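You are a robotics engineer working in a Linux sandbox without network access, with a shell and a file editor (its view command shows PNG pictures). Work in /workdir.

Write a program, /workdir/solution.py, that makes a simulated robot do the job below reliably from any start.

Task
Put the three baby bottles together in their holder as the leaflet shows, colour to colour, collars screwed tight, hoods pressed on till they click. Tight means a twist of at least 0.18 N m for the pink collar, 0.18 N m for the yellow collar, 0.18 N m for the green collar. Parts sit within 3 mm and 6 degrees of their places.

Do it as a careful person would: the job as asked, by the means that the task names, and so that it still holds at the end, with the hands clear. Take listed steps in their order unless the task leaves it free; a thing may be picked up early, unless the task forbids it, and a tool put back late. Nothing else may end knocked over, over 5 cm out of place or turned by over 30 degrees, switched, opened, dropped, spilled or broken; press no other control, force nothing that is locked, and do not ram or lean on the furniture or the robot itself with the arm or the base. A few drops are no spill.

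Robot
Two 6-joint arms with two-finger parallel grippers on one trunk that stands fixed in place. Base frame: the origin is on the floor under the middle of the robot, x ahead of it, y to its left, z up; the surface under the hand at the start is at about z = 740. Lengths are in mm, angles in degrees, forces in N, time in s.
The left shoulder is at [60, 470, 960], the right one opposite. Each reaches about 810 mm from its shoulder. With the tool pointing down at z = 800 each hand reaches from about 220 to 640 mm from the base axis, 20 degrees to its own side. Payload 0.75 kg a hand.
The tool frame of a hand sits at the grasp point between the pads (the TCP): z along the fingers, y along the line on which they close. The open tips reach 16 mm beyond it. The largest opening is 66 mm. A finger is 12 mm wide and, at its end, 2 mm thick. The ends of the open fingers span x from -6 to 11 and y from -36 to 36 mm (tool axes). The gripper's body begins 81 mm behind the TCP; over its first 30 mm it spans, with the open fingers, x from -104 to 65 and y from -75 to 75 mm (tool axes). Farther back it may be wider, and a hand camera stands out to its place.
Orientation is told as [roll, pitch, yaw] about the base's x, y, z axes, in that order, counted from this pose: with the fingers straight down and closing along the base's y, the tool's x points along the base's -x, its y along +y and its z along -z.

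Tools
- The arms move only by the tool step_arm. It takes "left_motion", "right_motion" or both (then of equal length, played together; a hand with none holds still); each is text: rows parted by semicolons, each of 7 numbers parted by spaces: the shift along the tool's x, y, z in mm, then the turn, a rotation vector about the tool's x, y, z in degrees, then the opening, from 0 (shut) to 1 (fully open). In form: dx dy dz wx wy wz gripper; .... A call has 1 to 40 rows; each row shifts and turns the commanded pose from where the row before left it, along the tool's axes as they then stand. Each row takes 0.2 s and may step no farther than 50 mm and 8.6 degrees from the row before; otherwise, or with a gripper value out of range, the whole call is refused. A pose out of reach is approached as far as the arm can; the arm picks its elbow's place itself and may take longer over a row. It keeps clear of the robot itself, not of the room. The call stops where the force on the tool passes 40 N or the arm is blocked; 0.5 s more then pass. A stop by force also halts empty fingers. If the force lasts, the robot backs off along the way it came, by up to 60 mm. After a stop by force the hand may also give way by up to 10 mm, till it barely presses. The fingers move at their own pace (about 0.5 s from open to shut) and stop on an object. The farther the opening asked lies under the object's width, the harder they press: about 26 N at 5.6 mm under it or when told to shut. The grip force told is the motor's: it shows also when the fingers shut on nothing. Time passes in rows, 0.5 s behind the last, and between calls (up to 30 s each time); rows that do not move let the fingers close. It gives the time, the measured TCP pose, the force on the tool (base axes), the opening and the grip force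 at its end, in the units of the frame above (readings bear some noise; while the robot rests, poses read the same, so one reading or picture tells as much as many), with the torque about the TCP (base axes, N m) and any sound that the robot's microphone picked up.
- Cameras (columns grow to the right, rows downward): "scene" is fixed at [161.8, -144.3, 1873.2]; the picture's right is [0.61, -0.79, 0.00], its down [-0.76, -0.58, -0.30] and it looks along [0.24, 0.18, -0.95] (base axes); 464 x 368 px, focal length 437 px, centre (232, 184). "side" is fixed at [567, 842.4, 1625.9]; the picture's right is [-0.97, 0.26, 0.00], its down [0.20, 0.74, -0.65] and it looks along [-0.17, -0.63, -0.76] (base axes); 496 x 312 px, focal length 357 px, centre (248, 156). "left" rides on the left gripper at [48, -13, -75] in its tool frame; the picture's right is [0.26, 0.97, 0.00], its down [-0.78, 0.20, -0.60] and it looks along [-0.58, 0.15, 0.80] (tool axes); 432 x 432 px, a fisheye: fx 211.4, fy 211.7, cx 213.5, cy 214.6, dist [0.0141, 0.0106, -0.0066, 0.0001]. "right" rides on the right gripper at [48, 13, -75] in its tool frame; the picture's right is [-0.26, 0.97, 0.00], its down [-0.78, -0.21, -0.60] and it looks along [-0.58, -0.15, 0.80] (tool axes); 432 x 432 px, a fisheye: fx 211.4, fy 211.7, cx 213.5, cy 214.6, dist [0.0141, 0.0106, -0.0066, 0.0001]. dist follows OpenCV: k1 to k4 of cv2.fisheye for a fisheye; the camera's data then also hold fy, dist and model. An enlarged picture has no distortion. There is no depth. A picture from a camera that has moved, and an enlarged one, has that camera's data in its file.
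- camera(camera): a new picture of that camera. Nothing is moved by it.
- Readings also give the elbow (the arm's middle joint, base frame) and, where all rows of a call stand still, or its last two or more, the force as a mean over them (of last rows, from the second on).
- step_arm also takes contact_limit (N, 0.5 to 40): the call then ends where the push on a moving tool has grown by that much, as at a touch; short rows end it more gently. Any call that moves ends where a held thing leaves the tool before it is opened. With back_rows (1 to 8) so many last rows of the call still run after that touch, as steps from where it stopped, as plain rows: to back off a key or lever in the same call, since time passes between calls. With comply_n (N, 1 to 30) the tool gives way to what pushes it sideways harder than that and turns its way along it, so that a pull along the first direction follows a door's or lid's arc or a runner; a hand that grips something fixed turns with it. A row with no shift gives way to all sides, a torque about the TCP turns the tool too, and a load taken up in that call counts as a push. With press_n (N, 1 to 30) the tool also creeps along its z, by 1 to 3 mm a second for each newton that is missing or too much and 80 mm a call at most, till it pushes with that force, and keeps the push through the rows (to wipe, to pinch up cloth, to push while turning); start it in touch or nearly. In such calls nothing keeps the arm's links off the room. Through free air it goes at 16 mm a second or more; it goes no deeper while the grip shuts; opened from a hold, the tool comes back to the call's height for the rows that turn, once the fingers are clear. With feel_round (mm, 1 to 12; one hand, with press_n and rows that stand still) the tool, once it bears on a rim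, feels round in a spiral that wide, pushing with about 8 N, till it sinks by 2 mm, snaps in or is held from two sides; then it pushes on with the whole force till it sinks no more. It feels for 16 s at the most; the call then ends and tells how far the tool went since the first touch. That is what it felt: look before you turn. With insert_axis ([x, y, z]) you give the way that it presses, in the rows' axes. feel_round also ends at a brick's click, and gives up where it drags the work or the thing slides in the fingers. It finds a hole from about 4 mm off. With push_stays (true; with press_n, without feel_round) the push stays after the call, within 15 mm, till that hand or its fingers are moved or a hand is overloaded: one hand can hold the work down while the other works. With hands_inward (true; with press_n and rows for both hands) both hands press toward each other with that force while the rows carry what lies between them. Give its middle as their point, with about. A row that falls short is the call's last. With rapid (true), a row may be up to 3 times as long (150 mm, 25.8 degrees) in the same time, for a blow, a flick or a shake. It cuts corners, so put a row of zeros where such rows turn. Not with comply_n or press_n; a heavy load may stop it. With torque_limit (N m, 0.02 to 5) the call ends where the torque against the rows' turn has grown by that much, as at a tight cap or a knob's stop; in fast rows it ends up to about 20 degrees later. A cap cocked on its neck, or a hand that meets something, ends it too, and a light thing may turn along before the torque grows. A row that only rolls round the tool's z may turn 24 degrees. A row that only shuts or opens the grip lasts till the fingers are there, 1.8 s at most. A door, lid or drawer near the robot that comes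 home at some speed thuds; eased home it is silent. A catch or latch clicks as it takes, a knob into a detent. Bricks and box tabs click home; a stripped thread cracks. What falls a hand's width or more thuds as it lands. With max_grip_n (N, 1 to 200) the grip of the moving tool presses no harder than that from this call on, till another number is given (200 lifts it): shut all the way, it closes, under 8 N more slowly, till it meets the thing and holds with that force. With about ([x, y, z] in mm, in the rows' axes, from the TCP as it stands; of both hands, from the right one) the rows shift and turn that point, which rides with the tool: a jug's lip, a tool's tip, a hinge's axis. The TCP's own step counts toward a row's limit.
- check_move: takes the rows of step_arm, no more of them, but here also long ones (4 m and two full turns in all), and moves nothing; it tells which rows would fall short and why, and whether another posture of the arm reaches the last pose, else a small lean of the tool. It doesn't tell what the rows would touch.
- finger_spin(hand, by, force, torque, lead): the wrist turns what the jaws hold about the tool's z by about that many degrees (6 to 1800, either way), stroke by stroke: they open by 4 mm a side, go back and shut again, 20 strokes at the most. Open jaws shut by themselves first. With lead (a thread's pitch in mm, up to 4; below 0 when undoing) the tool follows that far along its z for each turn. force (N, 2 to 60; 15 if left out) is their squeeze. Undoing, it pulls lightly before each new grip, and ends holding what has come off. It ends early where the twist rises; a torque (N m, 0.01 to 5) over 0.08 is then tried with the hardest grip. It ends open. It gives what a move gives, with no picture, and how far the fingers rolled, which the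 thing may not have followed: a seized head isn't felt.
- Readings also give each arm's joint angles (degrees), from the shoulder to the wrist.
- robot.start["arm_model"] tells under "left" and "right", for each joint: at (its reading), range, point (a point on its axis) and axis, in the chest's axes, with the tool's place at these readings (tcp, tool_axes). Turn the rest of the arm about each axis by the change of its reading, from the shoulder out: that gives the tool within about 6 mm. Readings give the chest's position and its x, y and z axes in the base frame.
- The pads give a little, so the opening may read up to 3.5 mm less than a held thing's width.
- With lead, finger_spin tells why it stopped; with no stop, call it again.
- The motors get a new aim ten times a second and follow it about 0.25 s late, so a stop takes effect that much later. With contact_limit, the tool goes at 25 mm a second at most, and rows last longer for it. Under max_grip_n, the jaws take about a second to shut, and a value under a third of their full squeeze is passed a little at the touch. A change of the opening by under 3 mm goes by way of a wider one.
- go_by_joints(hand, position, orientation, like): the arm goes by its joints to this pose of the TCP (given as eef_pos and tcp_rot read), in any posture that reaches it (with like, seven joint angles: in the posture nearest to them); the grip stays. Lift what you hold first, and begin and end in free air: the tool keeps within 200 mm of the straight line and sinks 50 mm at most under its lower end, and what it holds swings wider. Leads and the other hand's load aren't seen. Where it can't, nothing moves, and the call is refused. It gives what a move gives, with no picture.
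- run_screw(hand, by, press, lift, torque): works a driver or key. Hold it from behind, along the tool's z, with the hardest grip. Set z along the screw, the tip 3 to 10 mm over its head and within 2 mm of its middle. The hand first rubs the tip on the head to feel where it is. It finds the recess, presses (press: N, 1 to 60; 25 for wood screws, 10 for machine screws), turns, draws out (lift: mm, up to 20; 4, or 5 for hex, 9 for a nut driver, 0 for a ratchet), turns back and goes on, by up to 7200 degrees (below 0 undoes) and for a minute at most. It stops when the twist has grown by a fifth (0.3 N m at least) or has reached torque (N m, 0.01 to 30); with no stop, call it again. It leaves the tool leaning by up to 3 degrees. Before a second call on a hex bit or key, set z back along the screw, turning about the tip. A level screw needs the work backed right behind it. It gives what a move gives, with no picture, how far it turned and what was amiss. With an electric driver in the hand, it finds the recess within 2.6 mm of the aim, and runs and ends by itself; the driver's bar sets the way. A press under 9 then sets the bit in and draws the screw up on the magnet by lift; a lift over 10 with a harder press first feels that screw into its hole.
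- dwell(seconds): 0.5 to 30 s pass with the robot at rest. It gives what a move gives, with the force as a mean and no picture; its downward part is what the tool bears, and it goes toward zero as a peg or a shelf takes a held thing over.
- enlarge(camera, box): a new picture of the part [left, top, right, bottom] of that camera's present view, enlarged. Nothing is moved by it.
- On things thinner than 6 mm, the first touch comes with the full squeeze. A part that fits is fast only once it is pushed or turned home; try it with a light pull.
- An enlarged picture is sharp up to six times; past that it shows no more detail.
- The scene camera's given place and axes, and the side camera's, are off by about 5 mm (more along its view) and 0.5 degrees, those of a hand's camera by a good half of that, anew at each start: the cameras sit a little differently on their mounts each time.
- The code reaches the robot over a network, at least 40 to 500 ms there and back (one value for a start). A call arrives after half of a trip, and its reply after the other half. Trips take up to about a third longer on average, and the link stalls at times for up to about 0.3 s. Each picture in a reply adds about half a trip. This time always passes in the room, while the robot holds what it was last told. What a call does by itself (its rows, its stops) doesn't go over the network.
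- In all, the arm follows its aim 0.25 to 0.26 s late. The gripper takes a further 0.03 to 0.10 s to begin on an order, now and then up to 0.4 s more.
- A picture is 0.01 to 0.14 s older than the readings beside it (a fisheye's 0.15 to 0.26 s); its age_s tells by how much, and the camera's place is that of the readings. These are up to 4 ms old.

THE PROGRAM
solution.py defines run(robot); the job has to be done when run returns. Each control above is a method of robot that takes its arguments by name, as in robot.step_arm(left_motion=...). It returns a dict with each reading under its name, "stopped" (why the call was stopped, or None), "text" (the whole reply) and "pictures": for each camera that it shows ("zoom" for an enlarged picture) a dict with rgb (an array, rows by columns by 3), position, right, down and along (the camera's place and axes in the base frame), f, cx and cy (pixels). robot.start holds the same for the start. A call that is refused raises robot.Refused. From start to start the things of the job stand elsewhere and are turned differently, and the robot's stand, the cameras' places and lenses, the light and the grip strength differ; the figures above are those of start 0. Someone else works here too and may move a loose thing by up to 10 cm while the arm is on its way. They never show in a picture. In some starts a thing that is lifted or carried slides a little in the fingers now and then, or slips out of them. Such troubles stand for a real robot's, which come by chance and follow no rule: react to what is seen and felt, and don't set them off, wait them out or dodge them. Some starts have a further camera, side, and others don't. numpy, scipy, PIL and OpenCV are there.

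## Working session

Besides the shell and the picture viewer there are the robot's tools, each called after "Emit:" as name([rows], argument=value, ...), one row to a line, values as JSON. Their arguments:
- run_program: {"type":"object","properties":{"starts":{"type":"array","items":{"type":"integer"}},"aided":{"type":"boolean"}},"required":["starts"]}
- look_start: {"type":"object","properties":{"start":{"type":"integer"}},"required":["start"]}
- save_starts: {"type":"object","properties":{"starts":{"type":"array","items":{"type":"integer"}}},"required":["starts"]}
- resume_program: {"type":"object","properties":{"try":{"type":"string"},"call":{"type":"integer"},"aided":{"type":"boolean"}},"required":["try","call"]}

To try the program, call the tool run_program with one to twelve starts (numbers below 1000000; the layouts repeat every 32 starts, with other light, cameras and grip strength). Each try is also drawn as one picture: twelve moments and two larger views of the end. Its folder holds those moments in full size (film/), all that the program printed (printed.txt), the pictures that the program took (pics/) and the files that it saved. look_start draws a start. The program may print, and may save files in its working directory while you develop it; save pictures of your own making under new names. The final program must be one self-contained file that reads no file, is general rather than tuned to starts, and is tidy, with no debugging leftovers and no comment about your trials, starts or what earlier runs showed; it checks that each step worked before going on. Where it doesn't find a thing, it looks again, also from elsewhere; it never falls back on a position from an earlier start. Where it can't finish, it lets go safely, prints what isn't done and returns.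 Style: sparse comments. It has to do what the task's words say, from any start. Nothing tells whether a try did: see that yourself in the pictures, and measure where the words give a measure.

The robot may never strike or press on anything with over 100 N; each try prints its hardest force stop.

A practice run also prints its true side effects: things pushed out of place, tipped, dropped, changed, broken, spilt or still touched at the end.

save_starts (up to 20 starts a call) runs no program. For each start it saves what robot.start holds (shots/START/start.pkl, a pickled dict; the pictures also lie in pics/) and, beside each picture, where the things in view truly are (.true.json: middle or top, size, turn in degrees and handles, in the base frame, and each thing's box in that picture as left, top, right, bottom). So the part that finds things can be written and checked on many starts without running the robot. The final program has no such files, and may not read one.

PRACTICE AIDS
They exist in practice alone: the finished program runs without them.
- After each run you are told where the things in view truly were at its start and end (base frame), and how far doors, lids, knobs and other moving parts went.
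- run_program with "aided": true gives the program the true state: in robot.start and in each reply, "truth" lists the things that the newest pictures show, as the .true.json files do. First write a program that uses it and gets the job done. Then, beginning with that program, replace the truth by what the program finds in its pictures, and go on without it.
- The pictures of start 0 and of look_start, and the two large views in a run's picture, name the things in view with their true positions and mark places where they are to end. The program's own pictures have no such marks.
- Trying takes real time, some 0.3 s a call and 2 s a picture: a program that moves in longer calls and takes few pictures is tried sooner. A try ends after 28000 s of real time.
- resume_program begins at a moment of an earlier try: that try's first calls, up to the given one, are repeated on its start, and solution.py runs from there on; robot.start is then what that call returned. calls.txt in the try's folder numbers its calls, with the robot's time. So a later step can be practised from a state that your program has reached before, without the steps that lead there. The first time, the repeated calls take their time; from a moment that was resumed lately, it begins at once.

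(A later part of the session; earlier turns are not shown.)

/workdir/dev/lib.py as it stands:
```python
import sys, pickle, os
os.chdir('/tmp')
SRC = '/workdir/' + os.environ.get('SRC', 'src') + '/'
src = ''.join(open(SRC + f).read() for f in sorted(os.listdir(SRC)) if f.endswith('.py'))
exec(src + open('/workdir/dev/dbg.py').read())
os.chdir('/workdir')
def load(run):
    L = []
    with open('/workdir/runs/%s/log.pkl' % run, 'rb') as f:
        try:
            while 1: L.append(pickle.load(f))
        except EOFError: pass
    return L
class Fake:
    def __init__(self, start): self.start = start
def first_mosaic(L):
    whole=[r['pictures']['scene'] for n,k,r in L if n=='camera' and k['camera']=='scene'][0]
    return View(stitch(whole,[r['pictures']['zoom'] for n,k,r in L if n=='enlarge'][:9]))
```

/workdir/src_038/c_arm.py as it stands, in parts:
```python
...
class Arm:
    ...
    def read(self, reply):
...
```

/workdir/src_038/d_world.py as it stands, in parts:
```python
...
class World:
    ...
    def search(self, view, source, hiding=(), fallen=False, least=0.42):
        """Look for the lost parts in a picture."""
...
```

Emit:
run_program(starts=[274,306,338,246,278,229,231,232,236,270,276,277], aided=true)

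```text
start 274: the program ran to its end; ended at 1569 s after 758 calls; force stops 0; side effects: none; picture: runs/038_start274/film.png
truly, at the start (base frame, mm): bottle holder middle [591.0, 138.0, 759.0], turned -83.0 degrees; pink-banded feeding bottle middle [441.0, 408.0, 792.0], turned 83.0 degrees; vent tube middle [311.0, 358.0, 774.0], turned -179.0 degrees; teat middle [436.0, 73.0, 759.0], turned 103.0 degrees; yellow-banded feeding bottle middle [457.0, 506.0, 792.0], turned 95.0 degrees; vent tube middle [483.0, 295.0, 774.0], turned -1.0 degrees; teat middle [526.0, -137.0, 759.0], turned 127.0 degrees; green-banded feeding bottle middle [660.0, 480.0, 792.0], turned 159.0 degrees; vent tube middle [348.0, 239.0, 774.0], turned -6.0 degrees; teat middle [536.0, -211.0, 759.0], turned 72.0 degrees; pink collar middle [626.0, -330.0, 752.0], turned 178.0 degrees; pink hood middle [338.0, 69.0, 764.0], turned -154.0 degrees; yellow collar middle [457.0, 164.0, 752.0], turned 118.0 degrees; yellow hood middle [414.0, -213.0, 764.0], turned 174.0 degrees; green collar middle [625.0, -179.0, 752.0], turned -75.0 degrees; green hood middle [387.0, -13.0, 764.0], turned 10.0 degrees
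truly, at the end (base frame, mm): bottle holder middle [590.0, 139.0, 759.0], turned -84.0 degrees; pink-banded feeding bottle middle [580.0, 226.0, 804.0], turned 64.0 degrees; vent tube middle [580.0, 226.0, 834.0], turned -176.0 degrees; teat middle [580.0, 226.0, 883.0], turned 124.0 degrees; yellow-banded feeding bottle middle [590.0, 138.0, 804.0], turned 47.0 degrees; vent tube middle [590.0, 139.0, 834.0], turned -28.0 degrees; teat middle [600.0, 51.0, 883.0], turned 180.0 degrees; green-banded feeding bottle middle [600.0, 51.0, 804.0], turned 137.0 degrees; vent tube middle [600.0, 51.0, 834.0], turned 105.0 degrees; teat middle [590.0, 139.0, 883.0], turned 90.0 degrees; pink collar middle [580.0, 226.0, 857.0], turned 82.0 degrees; pink hood middle [580.0, 226.0, 887.0], turned -118.0 degrees; yellow collar middle [590.0, 138.0, 857.0], turned -78.0 degrees; yellow hood middle [590.0, 138.0, 887.0], turned -128.0 degrees; green collar middle [600.0, 51.0, 857.0], turned 121.0 degrees; green hood middle [600.0, 51.0, 887.0], turned 47.0 degrees
All three bottles are assembled.

start 306: the program ran to its end; ended at 1550 s after 845 calls; force stops 3, the hardest at 40 N; side effects: none; picture: runs/038_start306/film.png
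truly, at the start (base frame, mm): bottle holder middle [591.0, 138.0, 759.0], turned -83.0 degrees; pink-banded feeding bottle middle [441.0, 408.0, 792.0], turned 83.0 degrees; vent tube middle [311.0, 358.0, 774.0], turned -179.0 degrees; teat middle [436.0, 73.0, 759.0], turned 103.0 degrees; yellow-banded feeding bottle middle [457.0, 506.0, 792.0], turned 95.0 degrees; vent tube middle [483.0, 295.0, 774.0], turned -1.0 degrees; teat middle [526.0, -137.0, 759.0], turned 127.0 degrees; green-banded feeding bottle middle [660.0, 480.0, 792.0], turned 159.0 degrees; vent tube middle [348.0, 239.0, 774.0], turned -6.0 degrees; teat middle [536.0, -211.0, 759.0], turned 72.0 degrees; pink collar middle [626.0, -330.0, 752.0], turned 178.0 degrees; pink hood middle [338.0, 69.0, 764.0], turned -154.0 degrees; yellow collar middle [457.0, 164.0, 752.0], turned 118.0 degrees; yellow hood middle [414.0, -213.0, 764.0], turned 174.0 degrees; green collar middle [625.0, -179.0, 752.0], turned -75.0 degrees; green hood middle [387.0, -13.0, 764.0], turned 10.0 degrees
truly, at the end (base frame, mm): bottle holder middle [590.0, 139.0, 759.0], turned -84.0 degrees; pink-banded feeding bottle middle [581.0, 226.0, 804.0], turned 66.0 degrees; vent tube middle [600.0, 52.0, 834.0], turned -120.0 degrees; teat middle [581.0, 226.0, 883.0], turned 115.0 degrees; yellow-banded feeding bottle middle [590.0, 139.0, 804.0], turned 65.0 degrees; vent tube middle [589.0, 139.0, 834.0], turned 8.0 degrees; teat middle [600.0, 51.0, 883.0], turned 143.0 degrees; green-banded feeding bottle middle [600.0, 51.0, 804.0], turned 100.0 degrees; vent tube middle [581.0, 226.0, 834.0], turned 9.0 degrees; teat middle [589.0, 139.0, 883.0], turned 135.0 degrees; pink collar middle [581.0,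 226.0, 857.0], turned 73.0 degrees; pink hood middle [581.0, 226.0, 887.0], turned -127.0 degrees; yellow collar middle [590.0, 139.0, 857.0], turned -65.0 degrees; yellow hood middle [590.0, 139.0, 887.0], turned -139.0 degrees; green collar middle [600.0, 51.0, 857.0], turned 92.0 degrees; green hood middle [600.0, 51.0, 887.0], turned 47.0 degrees
Trying again: the grip on the green collar is wrong.
All three bottles are assembled.

start 338: the program ran to its end; ended at 1580 s after 796 calls; force stops 0; side effects: none; picture: runs/038_start338/film.png
truly, at the start (base frame, mm): bottle holder middle [591.0, 138.0, 759.0], turned -83.0 degrees; pink-banded feeding bottle middle [441.0, 408.0, 792.0], turned 83.0 degrees; vent tube middle [311.0, 358.0, 774.0], turned -179.0 degrees; teat middle [436.0, 74.0, 759.0], turned 103.0 degrees; yellow-banded feeding bottle middle [457.0, 506.0, 792.0], turned 95.0 degrees; vent tube middle [483.0, 295.0, 774.0], turned -1.0 degrees; teat middle [526.0, -137.0, 759.0], turned 127.0 degrees; green-banded feeding bottle middle [659.0, 480.0, 792.0], turned 160.0 degrees; vent tube middle [348.0, 240.0, 774.0], turned -6.0 degrees; teat middle [536.0, -211.0, 759.0], turned 72.0 degrees; pink collar middle [626.0, -330.0, 752.0], turned 178.0 degrees; pink hood middle [338.0, 69.0, 764.0], turned -154.0 degrees; yellow collar middle [457.0, 164.0, 752.0], turned 118.0 degrees; yellow hood middle [414.0, -213.0, 764.0], turned 174.0 degrees; green collar middle [625.0, -178.0, 752.0], turned -75.0 degrees; green hood middle [387.0, -13.0, 764.0], turned 10.0 degrees
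truly, at the end (base frame, mm): bottle holder middle [590.0, 139.0, 759.0], turned -84.0 degrees; pink-banded feeding bottle middle [581.0, 226.0, 804.0], turned 59.0 degrees; vent tube middle [600.0, 52.0, 834.0], turned -84.0 degrees; teat middle [581.0, 225.0, 883.0], turned 113.0 degrees; yellow-banded feeding bottle middle [589.0, 139.0, 804.0], turned 48.0 degrees; vent tube middle [590.0, 139.0, 834.0], turned -21.0 degrees; teat middle [600.0, 52.0, 883.0], turned 176.0 degrees; green-banded feeding bottle middle [600.0, 52.0, 804.0], turned 75.0 degrees; vent tube middle [581.0, 226.0, 834.0], turned 6.0 degrees; teat middle [590.0, 139.0, 883.0], turned 147.0 degrees; pink collar middle [581.0, 226.0, 857.0], turned 72.0 degrees; pink hood middle [581.0, 226.0, 887.0], turned -118.0 degrees; yellow collar middle [589.0, 139.0, 857.0], turned -80.0 degrees; yellow hood middle [589.0, 139.0, 887.0], turned -126.0 degrees; green collar middle [600.0, 52.0, 857.0], turned 130.0 degrees; green hood middle [600.0, 52.0, 887.0], turned 53.0 degrees
Trying again: the green collar has turned in the fingers.
All three bottles are assembled.

start 246: the program ran to its end; ended at 1455 s after 716 calls; force stops 0; side effects: none; picture: runs/038_start246/film.png
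truly, at the start (base frame, mm): bottle holder middle [569.0, 113.0, 759.0], turned -90.0 degrees; pink-banded feeding bottle middle [408.0, 591.0, 792.0], turned -7.0 degrees; vent tube middle [330.0, 326.0, 774.0], turned 107.0 degrees; teat middle [455.0, -222.0, 759.0], turned -76.0 degrees; yellow-banded feeding bottle middle [411.0, 329.0, 792.0], turned 64.0 degrees; vent tube middle [650.0, 338.0, 774.0], turned 14.0 degrees; teat middle [419.0, 127.0, 759.0], turned 46.0 degrees; green-banded feeding bottle middle [297.0, 111.0, 792.0], turned -94.0 degrees; vent tube middle [340.0, 216.0, 774.0], turned -149.0 degrees; teat middle [327.0, -216.0, 759.0], turned -1.0 degrees; pink collar middle [487.0, -301.0, 752.0], turned 91.0 degrees; pink hood middle [366.0, -1.0, 764.0], turned -44.0 degrees; yellow collar middle [434.0, -82.0, 752.0], turned 87.0 degrees; yellow hood middle [563.0, -103.0, 764.0], turned -134.0 degrees; green collar middle [319.0, -119.0, 752.0], turned -46.0 degrees; green hood middle [668.0, -218.0, 764.0], turned 17.0 degrees
truly, at the end (base frame, mm): bottle holder middle [569.0, 114.0, 759.0], turned -90.0 degrees; pink-banded feeding bottle middle [569.0, 202.0, 804.0], turned 71.0 degrees; vent tube middle [569.0, 202.0, 834.0], turned 87.0 degrees; teat middle [568.0, 25.0, 883.0], turned 47.0 degrees; yellow-banded feeding bottle middle [569.0, 113.0, 804.0], turned 43.0 degrees; vent tube middle [568.0, 25.0, 834.0], turned 55.0 degrees; teat middle [569.0, 202.0, 883.0], turned 63.0 degrees; green-banded feeding bottle middle [568.0, 26.0, 804.0], turned -58.0 degrees; vent tube middle [569.0, 113.0, 834.0], turned -147.0 degrees; teat middle [569.0, 113.0, 883.0], turned 1.0 degrees; pink collar middle [569.0, 202.0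, 857.0], turned 29.0 degrees; pink hood middle [569.0, 202.0, 887.0], turned -6.0 degrees; yellow collar middle [569.0, 113.0, 857.0], turned -35.0 degrees; yellow hood middle [569.0, 113.0, 887.0], turned -95.0 degrees; green collar middle [568.0, 26.0, 857.0], turned 143.0 degrees; green hood middle [568.0, 26.0, 887.0], turned 59.0 degrees
Trying again: the bottle slipped out of the fingers.
All three bottles are assembled.

start 278: the program ran to its end; ended at 1408 s after 677 calls; force stops 1, the hardest at 40 N; side effects: none; picture: runs/038_start278/film.png
truly, at the start (base frame, mm): bottle holder middle [569.0, 113.0, 759.0], turned -90.0 degrees; pink-banded feeding bottle middle [408.0, 591.0, 792.0], turned -7.0 degrees; vent tube middle [330.0, 326.0, 774.0], turned 107.0 degrees; teat middle [455.0, -222.0, 759.0], turned -76.0 degrees; yellow-banded feeding bottle middle [411.0, 329.0, 792.0], turned 64.0 degrees; vent tube middle [650.0, 338.0, 774.0], turned 14.0 degrees; teat middle [419.0, 127.0, 759.0], turned 46.0 degrees; green-banded feeding bottle middle [297.0, 111.0, 792.0], turned -94.0 degrees; vent tube middle [340.0, 216.0, 774.0], turned -149.0 degrees; teat middle [327.0, -216.0, 759.0], turned -1.0 degrees; pink collar middle [487.0, -301.0, 752.0], turned 91.0 degrees; pink hood middle [366.0, -1.0, 764.0], turned -44.0 degrees; yellow collar middle [434.0, -82.0, 752.0], turned 87.0 degrees; yellow hood middle [563.0, -103.0, 764.0], turned -134.0 degrees; green collar middle [319.0, -119.0, 752.0], turned -46.0 degrees; green hood middle [668.0, -218.0, 764.0], turned 17.0 degrees
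truly, at the end (base frame, mm): bottle holder middle [568.0, 114.0, 759.0], turned -90.0 degrees; pink-banded feeding bottle middle [568.0, 202.0, 804.0], turned -72.0 degrees; vent tube middle [568.0, 202.0, 834.0], turned 76.0 degrees; teat middle [568.0, 115.0, 883.0], turned -26.0 degrees; yellow-banded feeding bottle middle [567.0, 115.0, 804.0], turned 46.0 degrees; vent tube middle [568.0, 26.0, 834.0], turned 58.0 degrees; teat middle [568.0, 202.0, 883.0], turned 51.0 degrees; green-banded feeding bottle middle [568.0, 27.0, 804.0], turned -47.0 degrees; vent tube middle [567.0, 115.0, 834.0], turned -144.0 degrees; teat middle [568.0, 26.0, 883.0], turned 118.0 degrees; pink collar middle [568.0, 202.0, 857.0], turned -77.0 degrees; pink hood middle [568.0, 202.0, 887.0], turned -8.0 degrees; yellow collar middle [567.0, 115.0, 857.0], turned -59.0 degrees; yellow hood middle [567.0, 115.0, 887.0], turned -97.0 degrees; green collar middle [568.0, 27.0, 857.0], turned 150.0 degrees; green hood middle [568.0, 27.0, 887.0], turned 53.0 degrees
All three bottles are assembled.

start 229: the program ran to its end; ended at 1456 s after 656 calls; force stops 0; side effects: none; picture: runs/038_start229/film.png
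truly, at the start (base frame, mm): bottle holder middle [498.0, 134.0, 759.0], turned -73.0 degrees; pink-banded feeding bottle middle [316.0, 330.0, 792.0], turned -97.0 degrees; vent tube middle [283.0, 421.0, 774.0], turned -98.0 degrees; teat middle [363.0, 166.0, 759.0], turned -27.0 degrees; yellow-banded feeding bottle middle [376.0, 464.0, 792.0], turned -23.0 degrees; vent tube middle [440.0, 486.0, 753.0], turned 128.0 degrees; teat middle [568.0, -116.0, 759.0], turned 33.0 degrees; green-banded feeding bottle middle [325.0, 253.0, 792.0], turned 5.0 degrees; vent tube middle [461.0, 557.0, 774.0], turned 76.0 degrees; teat middle [284.0, -9.0, 759.0], turned -129.0 degrees; pink collar middle [299.0, -127.0, 752.0], turned -63.0 degrees; pink hood middle [343.0, -356.0, 764.0], turned -127.0 degrees; yellow collar middle [475.0, -121.0, 752.0], turned -80.0 degrees; yellow hood middle [530.0, -329.0, 764.0], turned 27.0 degrees; green collar middle [301.0, 70.0, 752.0], turned 113.0 degrees; green hood middle [380.0, -110.0, 764.0], turned 94.0 degrees
truly, at the end (base frame, mm): bottle holder middle [497.0, 134.0, 759.0], turned -73.0 degrees; pink-banded feeding bottle middle [471.0, 218.0, 804.0], turned -107.0 degrees; vent tube middle [471.0, 218.0, 834.0], turned -135.0 degrees; teat middle [472.0, 218.0, 883.0], turned -30.0 degrees; yellow-banded feeding bottle middle [497.0, 133.0, 804.0], turned -101.0 degrees; vent tube middle [523.0, 50.0, 834.0], turned 42.0 degrees; teat middle [523.0, 50.0, 883.0], turned 56.0 degrees; green-banded feeding bottle middle [523.0, 50.0, 804.0], turned -9.0 degrees; vent tube middle [497.0, 133.0, 834.0], turned 13.0 degrees; teat middle [497.0, 132.0, 883.0], turned -108.0 degrees; pink collar middle [471.0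, 218.0, 857.0], turned 146.0 degrees; pink hood middle [471.0, 218.0, 887.0], turned -74.0 degrees; yellow collar middle [497.0, 133.0, 857.0], turned 140.0 degrees; yellow hood middle [497.0, 133.0, 887.0], turned 110.0 degrees; green collar middle [523.0, 50.0, 857.0], turned -75.0 degrees; green hood middle [523.0, 50.0, 887.0], turned 107.0 degrees
Trying again: the bottle slipped out of the fingers.
All three bottles are assembled.

start 231: the program ran to its end; ended at 1458 s after 645 calls; force stops 0; side effects: none; picture: runs/038_start231/film.png
truly, at the start (base frame, mm): bottle holder middle [569.0, 149.0, 759.0], turned -118.0 degrees; pink-banded feeding bottle middle [453.0, 441.0, 792.0], turned -11.0 degrees; vent tube middle [306.0, 458.0, 774.0], turned -125.0 degrees; teat middle [434.0, -180.0, 759.0], turned -155.0 degrees; yellow-banded feeding bottle middle [367.0, 561.0, 792.0], turned -35.0 degrees; vent tube middle [424.0, 356.0, 774.0], turned 127.0 degrees; teat middle [621.0, -163.0, 759.0], turned 2.0 degrees; green-banded feeding bottle middle [340.0, 298.0, 792.0], turned -159.0 degrees; vent tube middle [680.0, 383.0, 774.0], turned -102.0 degrees; teat middle [361.0, -52.0, 759.0], turned 11.0 degrees; pink collar middle [433.0, -353.0, 752.0], turned 157.0 degrees; pink hood middle [301.0, -275.0, 764.0], turned 100.0 degrees; yellow collar middle [346.0, 201.0, 752.0], turned 138.0 degrees; yellow hood middle [645.0, -271.0, 764.0], turned 152.0 degrees; green collar middle [476.0, -74.0, 752.0], turned 42.0 degrees; green hood middle [581.0, -62.0, 764.0], turned -162.0 degrees
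truly, at the end (base frame, mm): bottle holder middle [566.0, 150.0, 759.0], turned -118.0 degrees; pink-banded feeding bottle middle [606.0, 229.0, 804.0], turned -48.0 degrees; vent tube middle [525.0, 72.0, 834.0], turned 46.0 degrees; teat middle [607.0, 229.0, 883.0], turned -97.0 degrees; yellow-banded feeding bottle middle [566.0, 151.0, 804.0], turned -100.0 degrees; vent tube middle [606.0, 229.0, 834.0], turned 113.0 degrees; teat middle [525.0, 71.0, 883.0], turned 53.0 degrees; green-banded feeding bottle middle [526.0, 72.0, 804.0], turned -145.0 degrees; vent tube middle [566.0, 151.0, 834.0], turned -148.0 degrees; teat middle [566.0, 151.0, 883.0], turned 19.0 degrees; pink collar middle [606.0, 229.0, 857.0], turned 40.0 degrees; pink hood middle [606.0, 229.0, 887.0], turned 161.0 degrees; yellow collar middle [566.0, 151.0, 857.0], turned -50.0 degrees; yellow hood middle [566.0, 151.0, 887.0], turned -101.0 degrees; green collar middle [526.0, 72.0, 857.0], turned -107.0 degrees; green hood middle [526.0, 72.0, 887.0], turned -150.0 degrees
All three bottles are assembled.

start 232: the program ran to its end; ended at 1363 s after 577 calls; force stops 0; side effects: none; picture: runs/038_start232/film.png
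truly, at the start (base frame, mm): bottle holder middle [503.0, 88.0, 759.0], turned -88.0 degrees; pink-banded feeding bottle middle [328.0, 406.0, 792.0], turned -90.0 degrees; vent tube middle [407.0, 400.0, 774.0], turned -81.0 degrees; teat middle [635.0, -169.0, 759.0], turned -99.0 degrees; yellow-banded feeding bottle middle [459.0, 544.0, 792.0], turned 31.0 degrees; vent tube middle [390.0, 183.0, 774.0], turned -69.0 degrees; teat middle [370.0, -10.0, 759.0], turned 71.0 degrees; green-banded feeding bottle middle [384.0, 265.0, 792.0], turned 84.0 degrees; vent tube middle [295.0, 299.0, 774.0], turned 112.0 degrees; teat middle [361.0, -120.0, 759.0], turned -136.0 degrees; pink collar middle [600.0, -256.0, 752.0], turned 32.0 degrees; pink hood middle [369.0, -199.0, 764.0], turned 22.0 degrees; yellow collar middle [489.0, -220.0, 752.0], turned 2.0 degrees; yellow hood middle [446.0, -314.0, 764.0], turned -47.0 degrees; green collar middle [377.0, 102.0, 752.0], turned 77.0 degrees; green hood middle [492.0, -100.0, 764.0], turned 2.0 degrees
truly, at the end (base frame, mm): bottle holder middle [502.0, 87.0, 759.0], turned -88.0 degrees; pink-banded feeding bottle middle [500.0, 175.0, 804.0], turned -119.0 degrees; vent tube middle [500.0, 175.0, 834.0], turned -113.0 degrees; teat middle [505.0, 0.0, 883.0], turned -86.0 degrees; yellow-banded feeding bottle middle [502.0, 87.0, 804.0], turned -28.0 degrees; vent tube middle [505.0, 0.0, 834.0], turned -91.0 degrees; teat middle [503.0, 88.0, 883.0], turned 84.0 degrees; green-banded feeding bottle middle [505.0, 0.0, 804.0], turned 61.0 degrees; vent tube middle [503.0, 88.0, 834.0], turned 102.0 degrees; teat middle [500.0, 176.0, 883.0], turned -120.0 degrees; pink collar middle [500.0, 175.0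, 857.0], turned -99.0 degrees; pink hood middle [500.0, 175.0, 887.0], turned 69.0 degrees; yellow collar middle [502.0, 87.0, 857.0], turned -125.0 degrees; yellow hood middle [502.0, 87.0, 887.0], turned -71.0 degrees; green collar middle [505.0, 0.0, 857.0], turned -132.0 degrees; green hood middle [505.0, 0.0, 887.0], turned 1.0 degrees
All three bottles are assembled.

start 236: the program ran to its end; ended at 1160 s after 567 calls; force stops 0; side effects: none; picture: runs/038_start236/film.png
truly, at the start (base frame, mm): bottle holder middle [563.0, 222.0, 759.0], turned -86.0 degrees; pink-banded feeding bottle middle [514.0, 678.0, 792.0], turned -102.0 degrees; vent tube middle [331.0, 552.0, 774.0], turned 9.0 degrees; teat middle [397.0, -186.0, 759.0], turned -10.0 degrees; yellow-banded feeding bottle middle [445.0, 587.0, 792.0], turned -102.0 degrees; vent tube middle [358.0, 376.0, 774.0], turned -159.0 degrees; teat middle [383.0, 263.0, 759.0], turned -54.0 degrees; green-banded feeding bottle middle [447.0, 397.0, 792.0], turned 67.0 degrees; vent tube middle [370.0, 443.0, 774.0], turned -10.0 degrees; teat middle [292.0, -92.0, 759.0], turned -77.0 degrees; pink collar middle [530.0, -222.0, 752.0], turned 13.0 degrees; pink hood middle [404.0, -60.0, 764.0], turned -94.0 degrees; yellow collar middle [412.0, 25.0, 752.0], turned -133.0 degrees; yellow hood middle [567.0, -93.0, 764.0], turned -28.0 degrees; green collar middle [305.0, 8.0, 752.0], turned 67.0 degrees; green hood middle [535.0, 0.0, 764.0], turned 49.0 degrees
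truly, at the end (base frame, mm): bottle holder middle [562.0, 222.0, 759.0], turned -86.0 degrees; pink-banded feeding bottle middle [556.0, 309.0, 804.0], turned -156.0 degrees; vent tube middle [556.0, 309.0, 834.0], turned -22.0 degrees; teat middle [556.0, 309.0, 883.0], turned 55.0 degrees; yellow-banded feeding bottle middle [561.0, 222.0, 804.0], turned -148.0 degrees; vent tube middle [568.0, 135.0, 834.0], turned -171.0 degrees; teat middle [561.0, 221.0, 883.0], turned -53.0 degrees; green-banded feeding bottle middle [568.0, 134.0, 804.0], turned 36.0 degrees; vent tube middle [561.0, 221.0, 834.0], turned 3.0 degrees; teat middle [568.0, 135.0, 883.0], turned -29.0 degrees; pink collar middle [556.0, 309.0, 857.0], turned -108.0 degrees; pink hood middle [556.0, 309.0, 887.0], turned -58.0 degrees; yellow collar middle [561.0, 222.0, 857.0], turned 66.0 degrees; yellow hood middle [561.0, 222.0, 887.0], turned 20.0 degrees; green collar middle [568.0, 134.0, 857.0], turned -96.0 degrees; green hood middle [568.0, 134.0, 887.0], turned 24.0 degrees
Trying again: the green collar has turned in the fingers.
All three bottles are assembled.

start 270: the program ran to its end; ended at 1770 s after 941 calls; force stops 1, the hardest at 44 N; side effects: none; picture: runs/038_start270/film.png
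truly, at the start (base frame, mm): bottle holder middle [465.0, 168.0, 759.0], turned -91.0 degrees; pink-banded feeding bottle middle [255.0, 256.0, 792.0], turned 96.0 degrees; vent tube middle [308.0, 142.0, 774.0], turned -61.0 degrees; teat middle [468.0, -64.0, 759.0], turned -89.0 degrees; yellow-banded feeding bottle middle [385.0, 515.0, 792.0], turned -26.0 degrees; vent tube middle [677.0, 475.0, 774.0], turned -63.0 degrees; teat middle [499.0, -141.0, 759.0], turned 122.0 degrees; green-banded feeding bottle middle [343.0, 421.0, 792.0], turned 6.0 degrees; vent tube middle [416.0, 366.0, 774.0], turned 10.0 degrees; teat middle [299.0, -207.0, 759.0], turned 122.0 degrees; pink collar middle [411.0, -203.0, 752.0], turned 133.0 degrees; pink hood middle [267.0, -45.0, 764.0], turned -84.0 degrees; yellow collar middle [350.0, 8.0, 752.0], turned -20.0 degrees; yellow hood middle [643.0, -226.0, 764.0], turned 124.0 degrees; green collar middle [586.0, 60.0, 752.0], turned -111.0 degrees; green hood middle [575.0, 233.0, 764.0], turned -55.0 degrees
truly, at the end (base frame, mm): bottle holder middle [465.0, 167.0, 759.0], turned -90.0 degrees; pink-banded feeding bottle middle [467.0, 255.0, 804.0], turned 108.0 degrees; vent tube middle [467.0, 254.0, 834.0], turned -46.0 degrees; teat middle [465.0, 78.0, 883.0], turned -71.0 degrees; yellow-banded feeding bottle middle [465.0, 166.0, 804.0], turned -124.0 degrees; vent tube middle [465.0, 79.0, 834.0], turned -148.0 degrees; teat middle [465.0, 166.0, 883.0], turned 164.0 degrees; green-banded feeding bottle middle [465.0, 78.0, 804.0], turned -71.0 degrees; vent tube middle [465.0, 166.0, 834.0], turned -47.0 degrees; teat middle [467.0, 254.0, 883.0], turned -168.0 degrees; pink collar middle [467.0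, 255.0, 857.0], turned 1.0 degrees; pink hood middle [467.0, 255.0, 887.0], turned -35.0 degrees; yellow collar middle [465.0, 166.0, 857.0], turned 129.0 degrees; yellow hood middle [465.0, 166.0, 887.0], turned -172.0 degrees; green collar middle [465.0, 78.0, 857.0], turned 20.0 degrees; green hood middle [465.0, 78.0, 887.0], turned -56.0 degrees
Trying again: the green collar isn't where it was.
Trying again: the yellow hood doesn't sit right.
Trying again: the yellow hood would not go down.
Trying again: the yellow hood would not go down.
The yellow collar holds fast, but its seat can't be confirmed.
The yellow collar holds fast, but its seat can't be confirmed.
All three bottles are assembled.

start 276: the program ran to its end; ended at 1259 s after 621 calls; force stops 0; side effects: none; picture: runs/038_start276/film.png
truly, at the start (base frame, mm): bottle holder middle [426.0, 307.0, 759.0], turned 178.0 degrees; pink-banded feeding bottle middle [308.0, 523.0, 792.0], turned 82.0 degrees; vent tube middle [347.0, 711.0, 774.0], turned 65.0 degrees; teat middle [264.0, 211.0, 759.0], turned -24.0 degrees; yellow-banded feeding bottle middle [222.0, 426.0, 792.0], turned 176.0 degrees; vent tube middle [431.0, 143.0, 774.0], turned -108.0 degrees; teat middle [573.0, -214.0, 759.0], turned -105.0 degrees; green-banded feeding bottle middle [616.0, 560.0, 792.0], turned 80.0 degrees; vent tube middle [368.0, 408.0, 774.0], turned 99.0 degrees; teat middle [269.0, -61.0, 759.0], turned 173.0 degrees; pink collar middle [392.0, -50.0, 752.0], turned 137.0 degrees; pink hood middle [487.0, -95.0, 764.0], turned 44.0 degrees; yellow collar middle [341.0, 189.0, 752.0], turned 156.0 degrees; yellow hood middle [459.0, 56.0, 764.0], turned -53.0 degrees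; green collar middle [386.0, -196.0, 752.0], turned -96.0 degrees; green hood middle [299.0, 89.0, 764.0], turned 102.0 degrees
truly, at the end (base frame, mm): bottle holder middle [426.0, 307.0, 759.0], turned 178.0 degrees; pink-banded feeding bottle middle [514.0, 305.0, 804.0], turned 80.0 degrees; vent tube middle [338.0, 309.0, 834.0], turned -178.0 degrees; teat middle [425.0, 307.0, 883.0], turned -35.0 degrees; yellow-banded feeding bottle middle [425.0, 307.0, 804.0], turned 133.0 degrees; teat middle [513.0, 305.0, 883.0], turned 25.0 degrees; green-banded feeding bottle middle [338.0, 309.0, 804.0], turned 34.0 degrees; vent tube middle [513.0, 305.0, 834.0], turned 133.0 degrees; pink collar middle [514.0, 305.0, 857.0], turned -10.0 degrees; pink hood middle [514.0, 305.0, 887.0], turned 152.0 degrees; yellow collar middle [425.0, 307.0, 857.0], turned -41.0 degrees; yellow hood middle [425.0, 307.0, 887.0], turned -29.0 degrees; green collar middle [338.0, 309.0, 857.0], turned 119.0 degrees; green hood middle [338.0, 309.0, 887.0], turned 139.0 degrees
Trying again: the vent isn't where it was.
Trying again: the pink collar isn't where it was.
Trying again: the green collar isn't where it was.
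All three bottles are assembled.

start 277: the program ran to its end; ended at 1504 s after 687 calls; force stops 0; side effects: none; picture: runs/038_start277/film.png
truly, at the start (base frame, mm): bottle holder middle [458.0, 105.0, 759.0], turned -90.0 degrees; pink-banded feeding bottle middle [576.0, 198.0, 792.0], turned -105.0 degrees; vent tube middle [377.0, 444.0, 774.0], turned 39.0 degrees; teat middle [421.0, -77.0, 759.0], turned 58.0 degrees; yellow-banded feeding bottle middle [290.0, 415.0, 792.0], turned -61.0 degrees; vent tube middle [372.0, 548.0, 774.0], turned -9.0 degrees; teat middle [424.0, -183.0, 759.0], turned 52.0 degrees; green-banded feeding bottle middle [322.0, 244.0, 792.0], turned 137.0 degrees; vent tube middle [623.0, 414.0, 774.0], turned -110.0 degrees; teat middle [496.0, -143.0, 759.0], turned 8.0 degrees; pink collar middle [281.0, -301.0, 752.0], turned -91.0 degrees; pink hood middle [470.0, -262.0, 764.0], turned 27.0 degrees; yellow collar middle [277.0, 118.0, 752.0], turned 33.0 degrees; yellow hood middle [653.0, -288.0, 764.0], turned 47.0 degrees; green collar middle [576.0, 66.0, 752.0], turned -93.0 degrees; green hood middle [310.0, -80.0, 764.0], turned 142.0 degrees
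truly, at the end (base frame, mm): bottle holder middle [458.0, 105.0, 759.0], turned -90.0 degrees; pink-banded feeding bottle middle [458.0, 193.0, 804.0], turned 169.0 degrees; vent tube middle [458.0, 105.0, 834.0], turned 2.0 degrees; teat middle [458.0, 105.0, 883.0], turned 117.0 degrees; yellow-banded feeding bottle middle [458.0, 105.0, 804.0], turned -94.0 degrees; vent tube middle [457.0, 193.0, 834.0], turned -72.0 degrees; teat middle [457.0, 193.0, 883.0], turned 96.0 degrees; green-banded feeding bottle middle [457.0, 17.0, 804.0], turned 135.0 degrees; vent tube middle [458.0, 18.0, 834.0], turned -150.0 degrees; teat middle [458.0, 17.0, 883.0], turned 14.0 degrees; pink collar middle [458.0, 193.0, 857.0], turned 133.0 degrees; pink hood middle [458.0, 193.0, 887.0], turned 98.0 degrees; yellow collar middle [458.0, 105.0, 857.0], turned -151.0 degrees; yellow hood middle [458.0, 105.0, 887.0], turned 119.0 degrees; green collar middle [457.0, 17.0, 857.0], turned 76.0 degrees; green hood middle [457.0, 17.0, 887.0], turned 167.0 degrees
Trying again: the pink collar has turned in the fingers.
Trying again: the pink collar isn't where it was.
Trying again: the green collar isn't where it was.
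All three bottles are assembled.
```

```bash
cd /workdir; export OMP_NUM_THREADS=1; python3 dev/turns.py $(ls runs | grep ^038) 2>&1 | tail -14; grep -h COCKED runs/038_*/trace.txt | cut -c1-170; grep -B8 -A3 "is wrong" runs/038_start306/trace.txt | grep -v seen | cut -c1-190; grep -h ">>" runs/038_start{306,278,270}/trace.txt | grep -v "torque grew\|heard" | cut -c1-200;  cat > /tmp/a.py <<'E'
import re,glob,numpy as np,collections
rows=[]
for f in sorted(glob.glob('/workdir/runs/038*/trace.txt')):
    L=open(f).read().split('\n')
    for i,l in enumerate(L):
        m=re.search(r'STROKE (\w+) \w+ \[(.*?)\] (\w+) tilt (\d+) way (\S+) span (\S+)',l)
        if m: st=m; si=i
        m=re.search(r'collar grip (\S+) \[(.*?)\]',l)
        if m:
            nxt=L[i+1] if i+1<len(L) else ''
            top='pressed' in nxt or 'wrong' in nxt or '>>' in nxt
            rows.append((f.split('/')[-2],l.split()[0],int(st[4]),float(m[1]),np.array(m[2].split(),float),top,'wrong' in nxt,float(st[5])))
for t in (0,6,12,18,24,30,36):
    r=[x for x in rows if x[2]==t and x[5]]
    if r:
        z=np.array([x[4][2] for x in r]); w=np.array([x[3] for x in r])
        print(t,len(r),'z %.1f sd %.1f min %.1f max %.1f'%(z.mean(),z.std(),z.min(),z.max()),'wide',(w>48).sum(),'wrong',sum(x[6] for x in r))
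E
python3 /tmp/a.py
```

```text
038_start229 p 548 tilt 0/0 | g 548 tilt 2/0 | y 547 tilt 1/0
038_start231 y 548 tilt 1/0 | p 548 tilt 2/0 | g 548 tilt 1/0
038_start232 g 547 tilt 4/0 | y 546 tilt 2/0 | p 547 tilt 1/0
038_start236 g 548 tilt 2/0 | p 547 tilt 0/0 | y 547 tilt 1/0
038_start246 p 546 tilt 1/0 | g 548 tilt 2/0 | y 548 tilt 2/0
038_start270 p 548 tilt 11/1 | y 549 tilt 10/0 | g 548 tilt 7/0
038_start274 y 549 tilt 3/0 | p 547 tilt 0/0 | g 547 tilt 5/0
038_start276 y 548 tilt 10/0 | p 548 tilt 10/0 | g 548 tilt 11/0
038_start277 y 547 tilt 10/2 | p 547 tilt 10/0 | g 548 tilt 11/0
038_start278 g 548 tilt 2/0 | p 548 tilt 1/0 | y 548 tilt 1/0
038_start306 y 547 tilt 3/0 | p 547 tilt 1/0 | g 550 tilt 16/7
038_start338 y 548 tilt 2/0 | p 547 tilt 1/0 | g 549 tilt 4/0
[323] COCKED bot(466 256 752 y119 t0) tub(466 255 800 y-35 t0) tea(466 256 864 y-156 t0) col(466 256 845 y27 t0)
[389] COCKED hol(465 168 740 y-90 t0) bot(460 171 751 y-81 t10) tea(448 178 863 y-153 t10) tub(455 174 800 y-4 t10) col(452 176 843 y-171 t10)
[459] COCKED tea(477 71 864 y-34 t7) tub(472 75 800 y-111 t7) bot(469 77 752 y-36 t7) col(474 74 843 y71 t7)
[282] COCKED hol(427 307 740 y178 t0) tea(427 307 864 y-2 t0) bot(427 306 752 y164 t0) tub(427 307 800 y-97 t0) col(427 306 845 y5 t0)
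[355] COCKED bot(509 301 752 y82 t10) tea(497 293 865 y26 t10) tub(504 297 802 y135 t10) col(501 295 844 y10 t10)
[486] COCKED tub(349 305 802 y-169 t10) bot(345 307 753 y43 t10) tea(358 302 865 y-145 t10) col(353 304 846 y145 t10)
[283] COCKED hol(459 105 740 y-90 t0) tub(459 105 800 y9 t0) tea(459 105 864 y125 t0) bot(459 105 752 y-87 t0) col(459 105 845 y-124 t0)
[393] COCKED bot(453 196 753 y179 t10) tub(449 200 802 y-61 t10) tea(441 205 865 y107 t10) col(445 201 845 y157 t10)
[523] COCKED bot(463 12 754 y132 t10) tub(466 7 802 y-153 t10) tea(472 1 864 y13 t10) col(469 5 844 y86 t10)
[687] pressed 24.384 [ 3.5 -1.8 28.4] 44.0
[688]   >> step_arm stopped in row 10 (left hand): the force on the tool passed its limit at 40 N (the readings are from after the stop); the commanded pose is now the measured one
[688] twist 26 turned 19 F [-4.   3.9  0.9] T [-27. -20.  -8.] [-0.7  0.3  0.2] stopped in row 10 (left hand): the force on the tool passed 
[689] STROKE green collar [596.7  45.7 845.2] left tilt 36 way -6 span 66
[691] confirm 0.88 0.89 [-0.5 -0.   0.5] 0
[694] settled 3 [ 0.4 -0.  -0.2] 0.2
[695] collar grip 0.0 [-0.4 -1.8  7.7] bot(615 50 752 y154 t16)
[695] TROUBLE the grip on the green collar is wrong
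[697] STROKE green collar [597.8  46.6 845.2] left tilt 36 way -6 span 66
[699] confirm 0.90 0.11 [0.  0.1 0.2] 0
[688]   >> step_arm stopped in row 10 (left hand): the force on the tool passed its limit at 40 N (the readings are from after the stop); the commanded pose is now the measured one
[728]   >> step_arm stopped in row 3 (left hand): the force on the tool passed its limit at 40 N (the readings are from after the stop); the commanded pose is now the measured one
[742]   >> step_arm stopped in row 6 (left hand): the force on the tool passed its limit at 40 N (the readings are from after the stop); the commanded pose is now the measured one
[424]   >> step_arm stopped in row 12 (left hand): the force on the tool passed its limit at 40 N (the readings are from after the stop); the commanded pose is now the measured one
[615]   >> step_arm stopped in row 5 (left hand): the force on the tool passed its limit at 44 N (the readings are from after the stop); the commanded pose is now the measured one
0 9 z -0.2 sd 1.4 min -2.1 max 2.4 wide 0 wrong 0
6 5 z 0.9 sd 0.9 min -0.4 max 2.0 wide 0 wrong 0
12 5 z 1.1 sd 1.0 min -0.5 max 2.4 wide 0 wrong 0
18 8 z -0.1 sd 1.9 min -3.1 max 3.3 wide 1 wrong 0
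24 4 z 0.3 sd 0.5 min -0.2 max 0.9 wide 0 wrong 0
30 1 z -0.4 sd 0.0 min -0.4 max -0.4 wide 0 wrong 0
36 11 z 2.0 sd 2.8 min -1.4 max 7.7 wide 0 wrong 1
```

```bash
cd /workdir && grep -v "seen\|settled" runs/038_start270/trace.txt | awk '/TAKE yellow hood/{p=1} p' | cut -c1-215 | head -90
```

```text
[539] TAKE yellow hood [ 640.5 -224.1  738.7] 0 right tilt 18 way 24 cost 1.2
[542] confirm 0.99 0.98 [-0.1 -0.   0.2] 0
[546] confirm 0.94 0.94 [-0.2 -0.   0.2] 0
[547] grip 51.1 [-1.7 -0.5 -1.7] hoo(643 -225 740 y124 t0)
[548] PUT yellow hood [340.  30. 740.] tilt 18 way 60 cost 0.6
[550] held 0.84 0.84 [-0.  -0.2  0.4] [ 0.6 -0.2  0. ] [0. 0. 0.] [-0.  0. -0.]
[553] down [0.2 1.4 0.5] [-1.1 -1.9  8.7] 
[556] TAKE yellow hood [341.   33.1 740. ] 0 left tilt 0 way 300 cost 0.0
[560] confirm 1.00 0.99 [-0.1  0.1  0.3] 0
[564] confirm 0.96 0.96 [ 0.  -0.1 -0.1] 0
[565] grip 50.8 [-1.4 -0.1 -1.4] hoo(344 33 740 y161 t0)
[566] PUT yellow hood [448.5 177.  862.5] tilt 0 way 300 cost 0.0
[568] held 0.85 0.85 [-0.1 -0.2 -1. ] [-0.5  0.3  0. ] [0. 0. 0.] [-0.  0.  0.]
[570] held 0.71 0.75 [ 0.4 -0.5  0.8] [-1.7 -0.7 -0. ] [-0.  -0.1  0.2] [-0.5 -0.7  0. ]
[574] down [3.9 0.3 5.3] [ 4.4 -2.2 11.2] 
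[577] held 0.86 0.90 [ 0.4 -0.8  0.1] [-4.2 -3.6 -0. ] [ 0.4 -0.5  0.3] [-1.3 -1.3  0. ]
[582] down [ 7.6  1.  -9.9] [-1.3 -0.1 29.9] 
[585] held 0.27 0.85 [ 1.1 -1.4  0.9] [ 0.6  0.1 -0. ] [-2.6  5.6  8.4] [-1.2 -2.1 -0. ]
[587] down [0.5 2.6 8.9] [-5.   3.6 20.1] 
[590] held 0.85 0.85 [ 0.   0.1 -0. ] [ 0.2 -0.   0. ] [0. 0. 0.] [-0.  0. -0.]
[595] down [3.4 2.7 9. ] [-4.8  9.2 20.1] 
[598] held 0.89 0.88 [ 0.2 -0.1 -0.1] [-0.2 -0.4  0. ] [-0.1  0.4  0. ] [0.9 0.1 0. ]
[599] down [3.2 3.5 9.3] [ 0.3  5.8 24.7] 
[602] held 0.88 0.89 [ 0.3 -0.2 -0. ] [-0.4 -0.5 -0. ] [0.4 0.5 0.1] [ 1.  -0.9  0. ]
[607] down [2.3 2.9 9.9] [ 4.2  4.9 35. ] 
[610] held 0.88 0.88 [ 0.   0.  -0.1] [ 0.1 -0.   0. ] [0. 0. 0.] [-0.  0. -0.]
[615]   >> step_arm stopped in row 5 (left hand): the force on the tool passed its limit at 44 N (the readings are from after the stop); the commanded pose is now the measured one
[615] down [ 3.5  2.8 11.4] [-5.7  5.3 -0.4] 
[617] held 0.54 0.87 [-0.1  0.1 -0.2] [0.2 0.2 0. ] [-0.  -0.3  0.1] [-0.7  0.2 -0. ]
[622] down [5.  3.  9.5] [ 3.4  0.6 17.5] 
[627] inspect yellow hood 0.86 [-7.7 -1.1  0.4] 2.0 0.24 hol(465 168 740 y-90 t0) bot(466 168 752 y-91 t0) tea(466 168 864 y-162 t0) tub(466 167 800 y-13 t0) col(466 168 845 y164 t0) hoo(451 172 854 y157 t25)
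[629] inspect yellow hood 0.70 [-7.2 -0.3  0.7] 0.5 0.36 hol(465 168 740 y-90 t0) bot(466 168 752 y-91 t0) tea(466 168 864 y-162 t0) tub(466 167 800 y-13 t0) col(466 168 845 y164 t0) hoo(451 172 854 y157 t25)
[631] inspect yellow hood 0.66 [-7.2 -0.3  0.8] 0.3 0.15 hol(465 168 740 y-90 t0) bot(466 168 752 y-91 t0) tea(466 168 864 y-162 t0) tub(466 167 800 y-13 t0) col(466 168 845 y164 t0) hoo(451 172 854 y157 t25)
[645] inspect yellow hood 0.59 [-5.2 -1.8 -1.2] 1.0 0.22 hol(465 168 740 y-90 t0) bot(466 168 752 y-91 t0) tea(466 168 864 y-162 t0) tub(466 167 800 y-13 t0) col(466 168 845 y164 t0) hoo(451 172 854 y157 t25)
[647] inspect yellow hood 0.58 [-6.3 -1.1  0.6] 0.5 0.22 hol(465 168 740 y-90 t0) bot(466 168 752 y-91 t0) tea(466 168 864 y-162 t0) tub(466 167 800 y-13 t0) col(466 168 845 y164 t0) hoo(451 172 854 y157 t25)
[649] inspect yellow hood 0.61 [-6.3 -1.2  0.4] 0.4 0.22 hol(465 168 740 y-90 t0) bot(466 168 752 y-91 t0) tea(466 168 864 y-162 t0) tub(466 167 800 y-13 t0) col(466 168 845 y164 t0) hoo(451 172 854 y157 t25)
[649] STROKE yellow hood [447.3 174.2 862.9] left tilt 0 way -60 span 12
[651] confirm 0.64 0.64 [-0.   0.   0.1] 0
[655] confirm 0.57 0.43 [ 0.9 -0.1 -0.1] 0
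[656] collar grip 54.3 [1.2 2.  0.4] hol(465 168 740 y-90 t0) bot(465 166 752 y-92 t0) tea(464 166 864 y-163 t0) tub(465 166 800 y-14 t0) col(464 166 845 y163 t0) hoo(450 172 854 y154 t22)
[663] inspect yellow hood 0.41 [ 0.2  7.  -1.1] 0.4 0.22 hol(465 167 740 y-90 t0) bot(464 167 752 y-94 t0) tea(464 167 864 y-165 t0) tub(465 166 800 y-16 t0) col(464 167 845 y161 t0) hoo(455 180 851 y170 t23)
[665] inspect yellow hood 0.49 [-1.1  7.7  0.9] 0.8 0.19 hol(465 167 740 y-90 t0) bot(464 167 752 y-94 t0) tea(464 167 864 y-165 t0) tub(465 166 800 y-16 t0) col(464 167 845 y161 t0) hoo(455 180 851 y170 t23)
[667] inspect yellow hood 0.59 [-1.   7.6  1. ] 0.6 0.22 hol(465 167 740 y-90 t0) bot(464 167 752 y-94 t0) tea(464 167 864 y-165 t0) tub(465 166 800 y-16 t0) col(464 167 845 y161 t0) hoo(455 180 851 y170 t23)
[667] STROKE yellow hood [452.2 182.  863.5] left tilt 0 way -66 span 12
[669] confirm 0.71 0.70 [ 0.1 -0.2 -0.5] 1
[673] confirm 0.60 0.54 [ 0.1 -0.2 -0.2] 1
[674] collar grip 50.9 [-0.6  0.9 -1.6] hol(465 167 740 y-90 t0) bot(464 167 752 y-94 t0) tea(464 167 864 y-165 t0) tub(464 167 800 y-16 t0) col(464 167 845 y161 t0) hoo(455 180 852 y169 t22)
[681] inspect yellow hood 0.40 [ 0.4  6.1 -1.3] 0.8 0.24 hol(465 167 740 y-90 t0) bot(466 167 752 y-98 t0) tea(466 166 864 y-169 t0) tub(466 166 800 y-20 t0) col(466 167 845 y157 t0) hoo(456 179 851 y161 t23)
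[683] inspect yellow hood 0.51 [-0.9  6.9  0.5] 0.5 0.22 hol(465 167 740 y-90 t0) bot(466 167 752 y-98 t0) tea(466 166 864 y-169 t0) tub(466 166 800 y-20 t0) col(466 167 845 y157 t0) hoo(456 179 851 y161 t23)
[685] inspect yellow hood 0.57 [-0.8  6.6  0.2] 0.6 0.24 hol(465 167 740 y-90 t0) bot(466 167 752 y-98 t0) tea(466 166 864 y-169 t0) tub(466 166 800 y-20 t0) col(466 167 845 y157 t0) hoo(456 179 851 y161 t23)
[685] TROUBLE the yellow hood doesn't sit right
[687] TAKE yellow hood [453.3 180.9 862.7] 1 left tilt 0 way 300 cost 0.7
[689] confirm 0.85 0.84 [ 0.1 -0.1 -0.2] 1
[693] confirm 0.52 0.32 [-3.6  3.5  2.7] 1
[694] grip 51.4 [ 1.2 -0.  -1.5] hol(465 167 740 y-90 t0) bot(465 166 752 y-98 t0) tea(465 166 864 y-169 t0) tub(466 166 800 y-19 t0) col(465 166 845 y157 t0) hoo(456 178 851 y161 t23)
[695] PUT yellow hood [340.  30. 740.] tilt 0 way 300 cost 0.0
[697] held 0.60 0.97 [ 0.8 -1.8 -1.6] [-2.8 -1.8  0. ] [ 2.  -5.2  0.8] [-11.9  -4.6  -0.1]
[701] down [ 0.2  0.1 -0.1] [ 1.5 -1.6 10.2] 
[706] inspect yellow collar 0.60 [-3.9  1.3 -1.2] 2.5 0.61 hol(465 167 740 y-90 t0) bot(466 166 752 y-98 t0) tea(466 166 864 y-169 t0) tub(466 166 800 y-19 t0) col(466 166 845 y157 t0)
[706] TAKE yellow hood [341.1  29.8 740.1] 0 left tilt 0 way 300 cost 0.0
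[708] confirm 1.00 1.00 [-0.1  0.1  0.4] 0
[712] confirm 0.93 0.93 [ 0.  -0.   0.1] 0
[713] grip 50.9 [ 0.  -0.6 -1.7] hoo(344 28 740 y162 t0)
[714] PUT yellow hood [455.  174.1 862.5] tilt 0 way 300 cost 0.0
[716] held 0.83 0.83 [-0.   0.1 -0.7] [-0.1  0.1 -0. ] [0. 0. 0.] [-0.  0. -0.]
[718] held 0.76 0.76 [-0.  -0.  -0.3] [-0.2 -0.5  0. ] [0. 0. 0.] [-0.  0. -0.]
[719] down [ 0.6 -1.4  5.1] [-1.   1.2  9.5] 
[722] held 0.75 0.75 [ 0.3 -0.2  0.5] [-1.  -0.9  0. ] [0. 0. 0.] [-0.  0. -0.]
[724] down [ 0.6 -1.6  5.4] [ 3.7 -3.7 12.5] 
[727] held 0.75 0.75 [ 0.1 -0.   0.8] [-0.5 -0.6  0. ] [0. 0. 0.] [-0.  0. -0.]
[728] down [ 1.6 -0.3  6.2] [-4.4  3.7  7.1] 
[731] held 0.74 0.74 [ 0.  -0.   0.2] [-0.2 -0.3  0. ] [0. 0. 0.] [-0.  0. -0.]
[732] down [ 1.4 -2.   6.7] [-0.6  1.7 14.1] 
[735] held 0.79 0.79 [-0.   0.1 -0.1] [ 0.   0.1 -0. ] [0. 0. 0.] [-0.  0. -0.]
[736] down [2.2 1.1 6.1] [-2.2  0.8  9. ] 
[739] held 0.77 0.77 [ 0.2 -0.2  0.1] [-1.2 -1.2 -0. ] [0. 0. 0.] [-0.  0. -0.]
[741] down [ 0.6 -0.7  6.4] [ 2.  -1.   9.7] 
[744] held 0.81 0.81 [ 0.1 -0.1  0. ] [-0.5 -0.4 -0. ] [0. 0. 0.] [-0.  0. -0.]
[745] down [ 2.5 -0.2  6.3] [-0.7 -0.3  9.7] 
[748] held 0.82 0.82 [ 0.1 -0.1  0.1] [-0.6 -0.6 -0. ] [0. 0. 0.] [-0.  0. -0.]
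[749] down [ 1.8 -1.9  7. ] [-7.3  5.3  5.7] 
[750] TROUBLE the yellow hood would not go down
[763] PUT yellow hood [455.5 172.2 862.5] tilt 0 way 312 cost 0.0
[765] held 0.80 0.80 [-0.5  0.3 -2.2] [ 0.3  1.2 -0. ] [0. 0. 0.] [-0.  0.  0.]
[767] held 0.79 0.79 [ 0.  -0.1 -0.3] [-0.   0.5 -0. ] [0. 0. 0.] [-0.  0.  0.]
[768] down [ 1.9 -0.3  6.8] [ 3.7 -2.2 13.4] 
[771] held 0.80 0.80 [ 0.  -0.  -0.1] [-0.1 -0.1  0. ] [0. 0. 0.] [-0.  0. -0.]
[772] down [ 1.5 -0.1  6.6] [ 2.7 -1.2 15.5] 
[775] held 0.83 0.83 [ 0. -0.  0.] [-0.1  0.  -0. ] [0. 0. 0.] [-0.  0. -0.]
[776] down [-1.2  0.4  6.9] [-1.5  0.7  9.4] 
```

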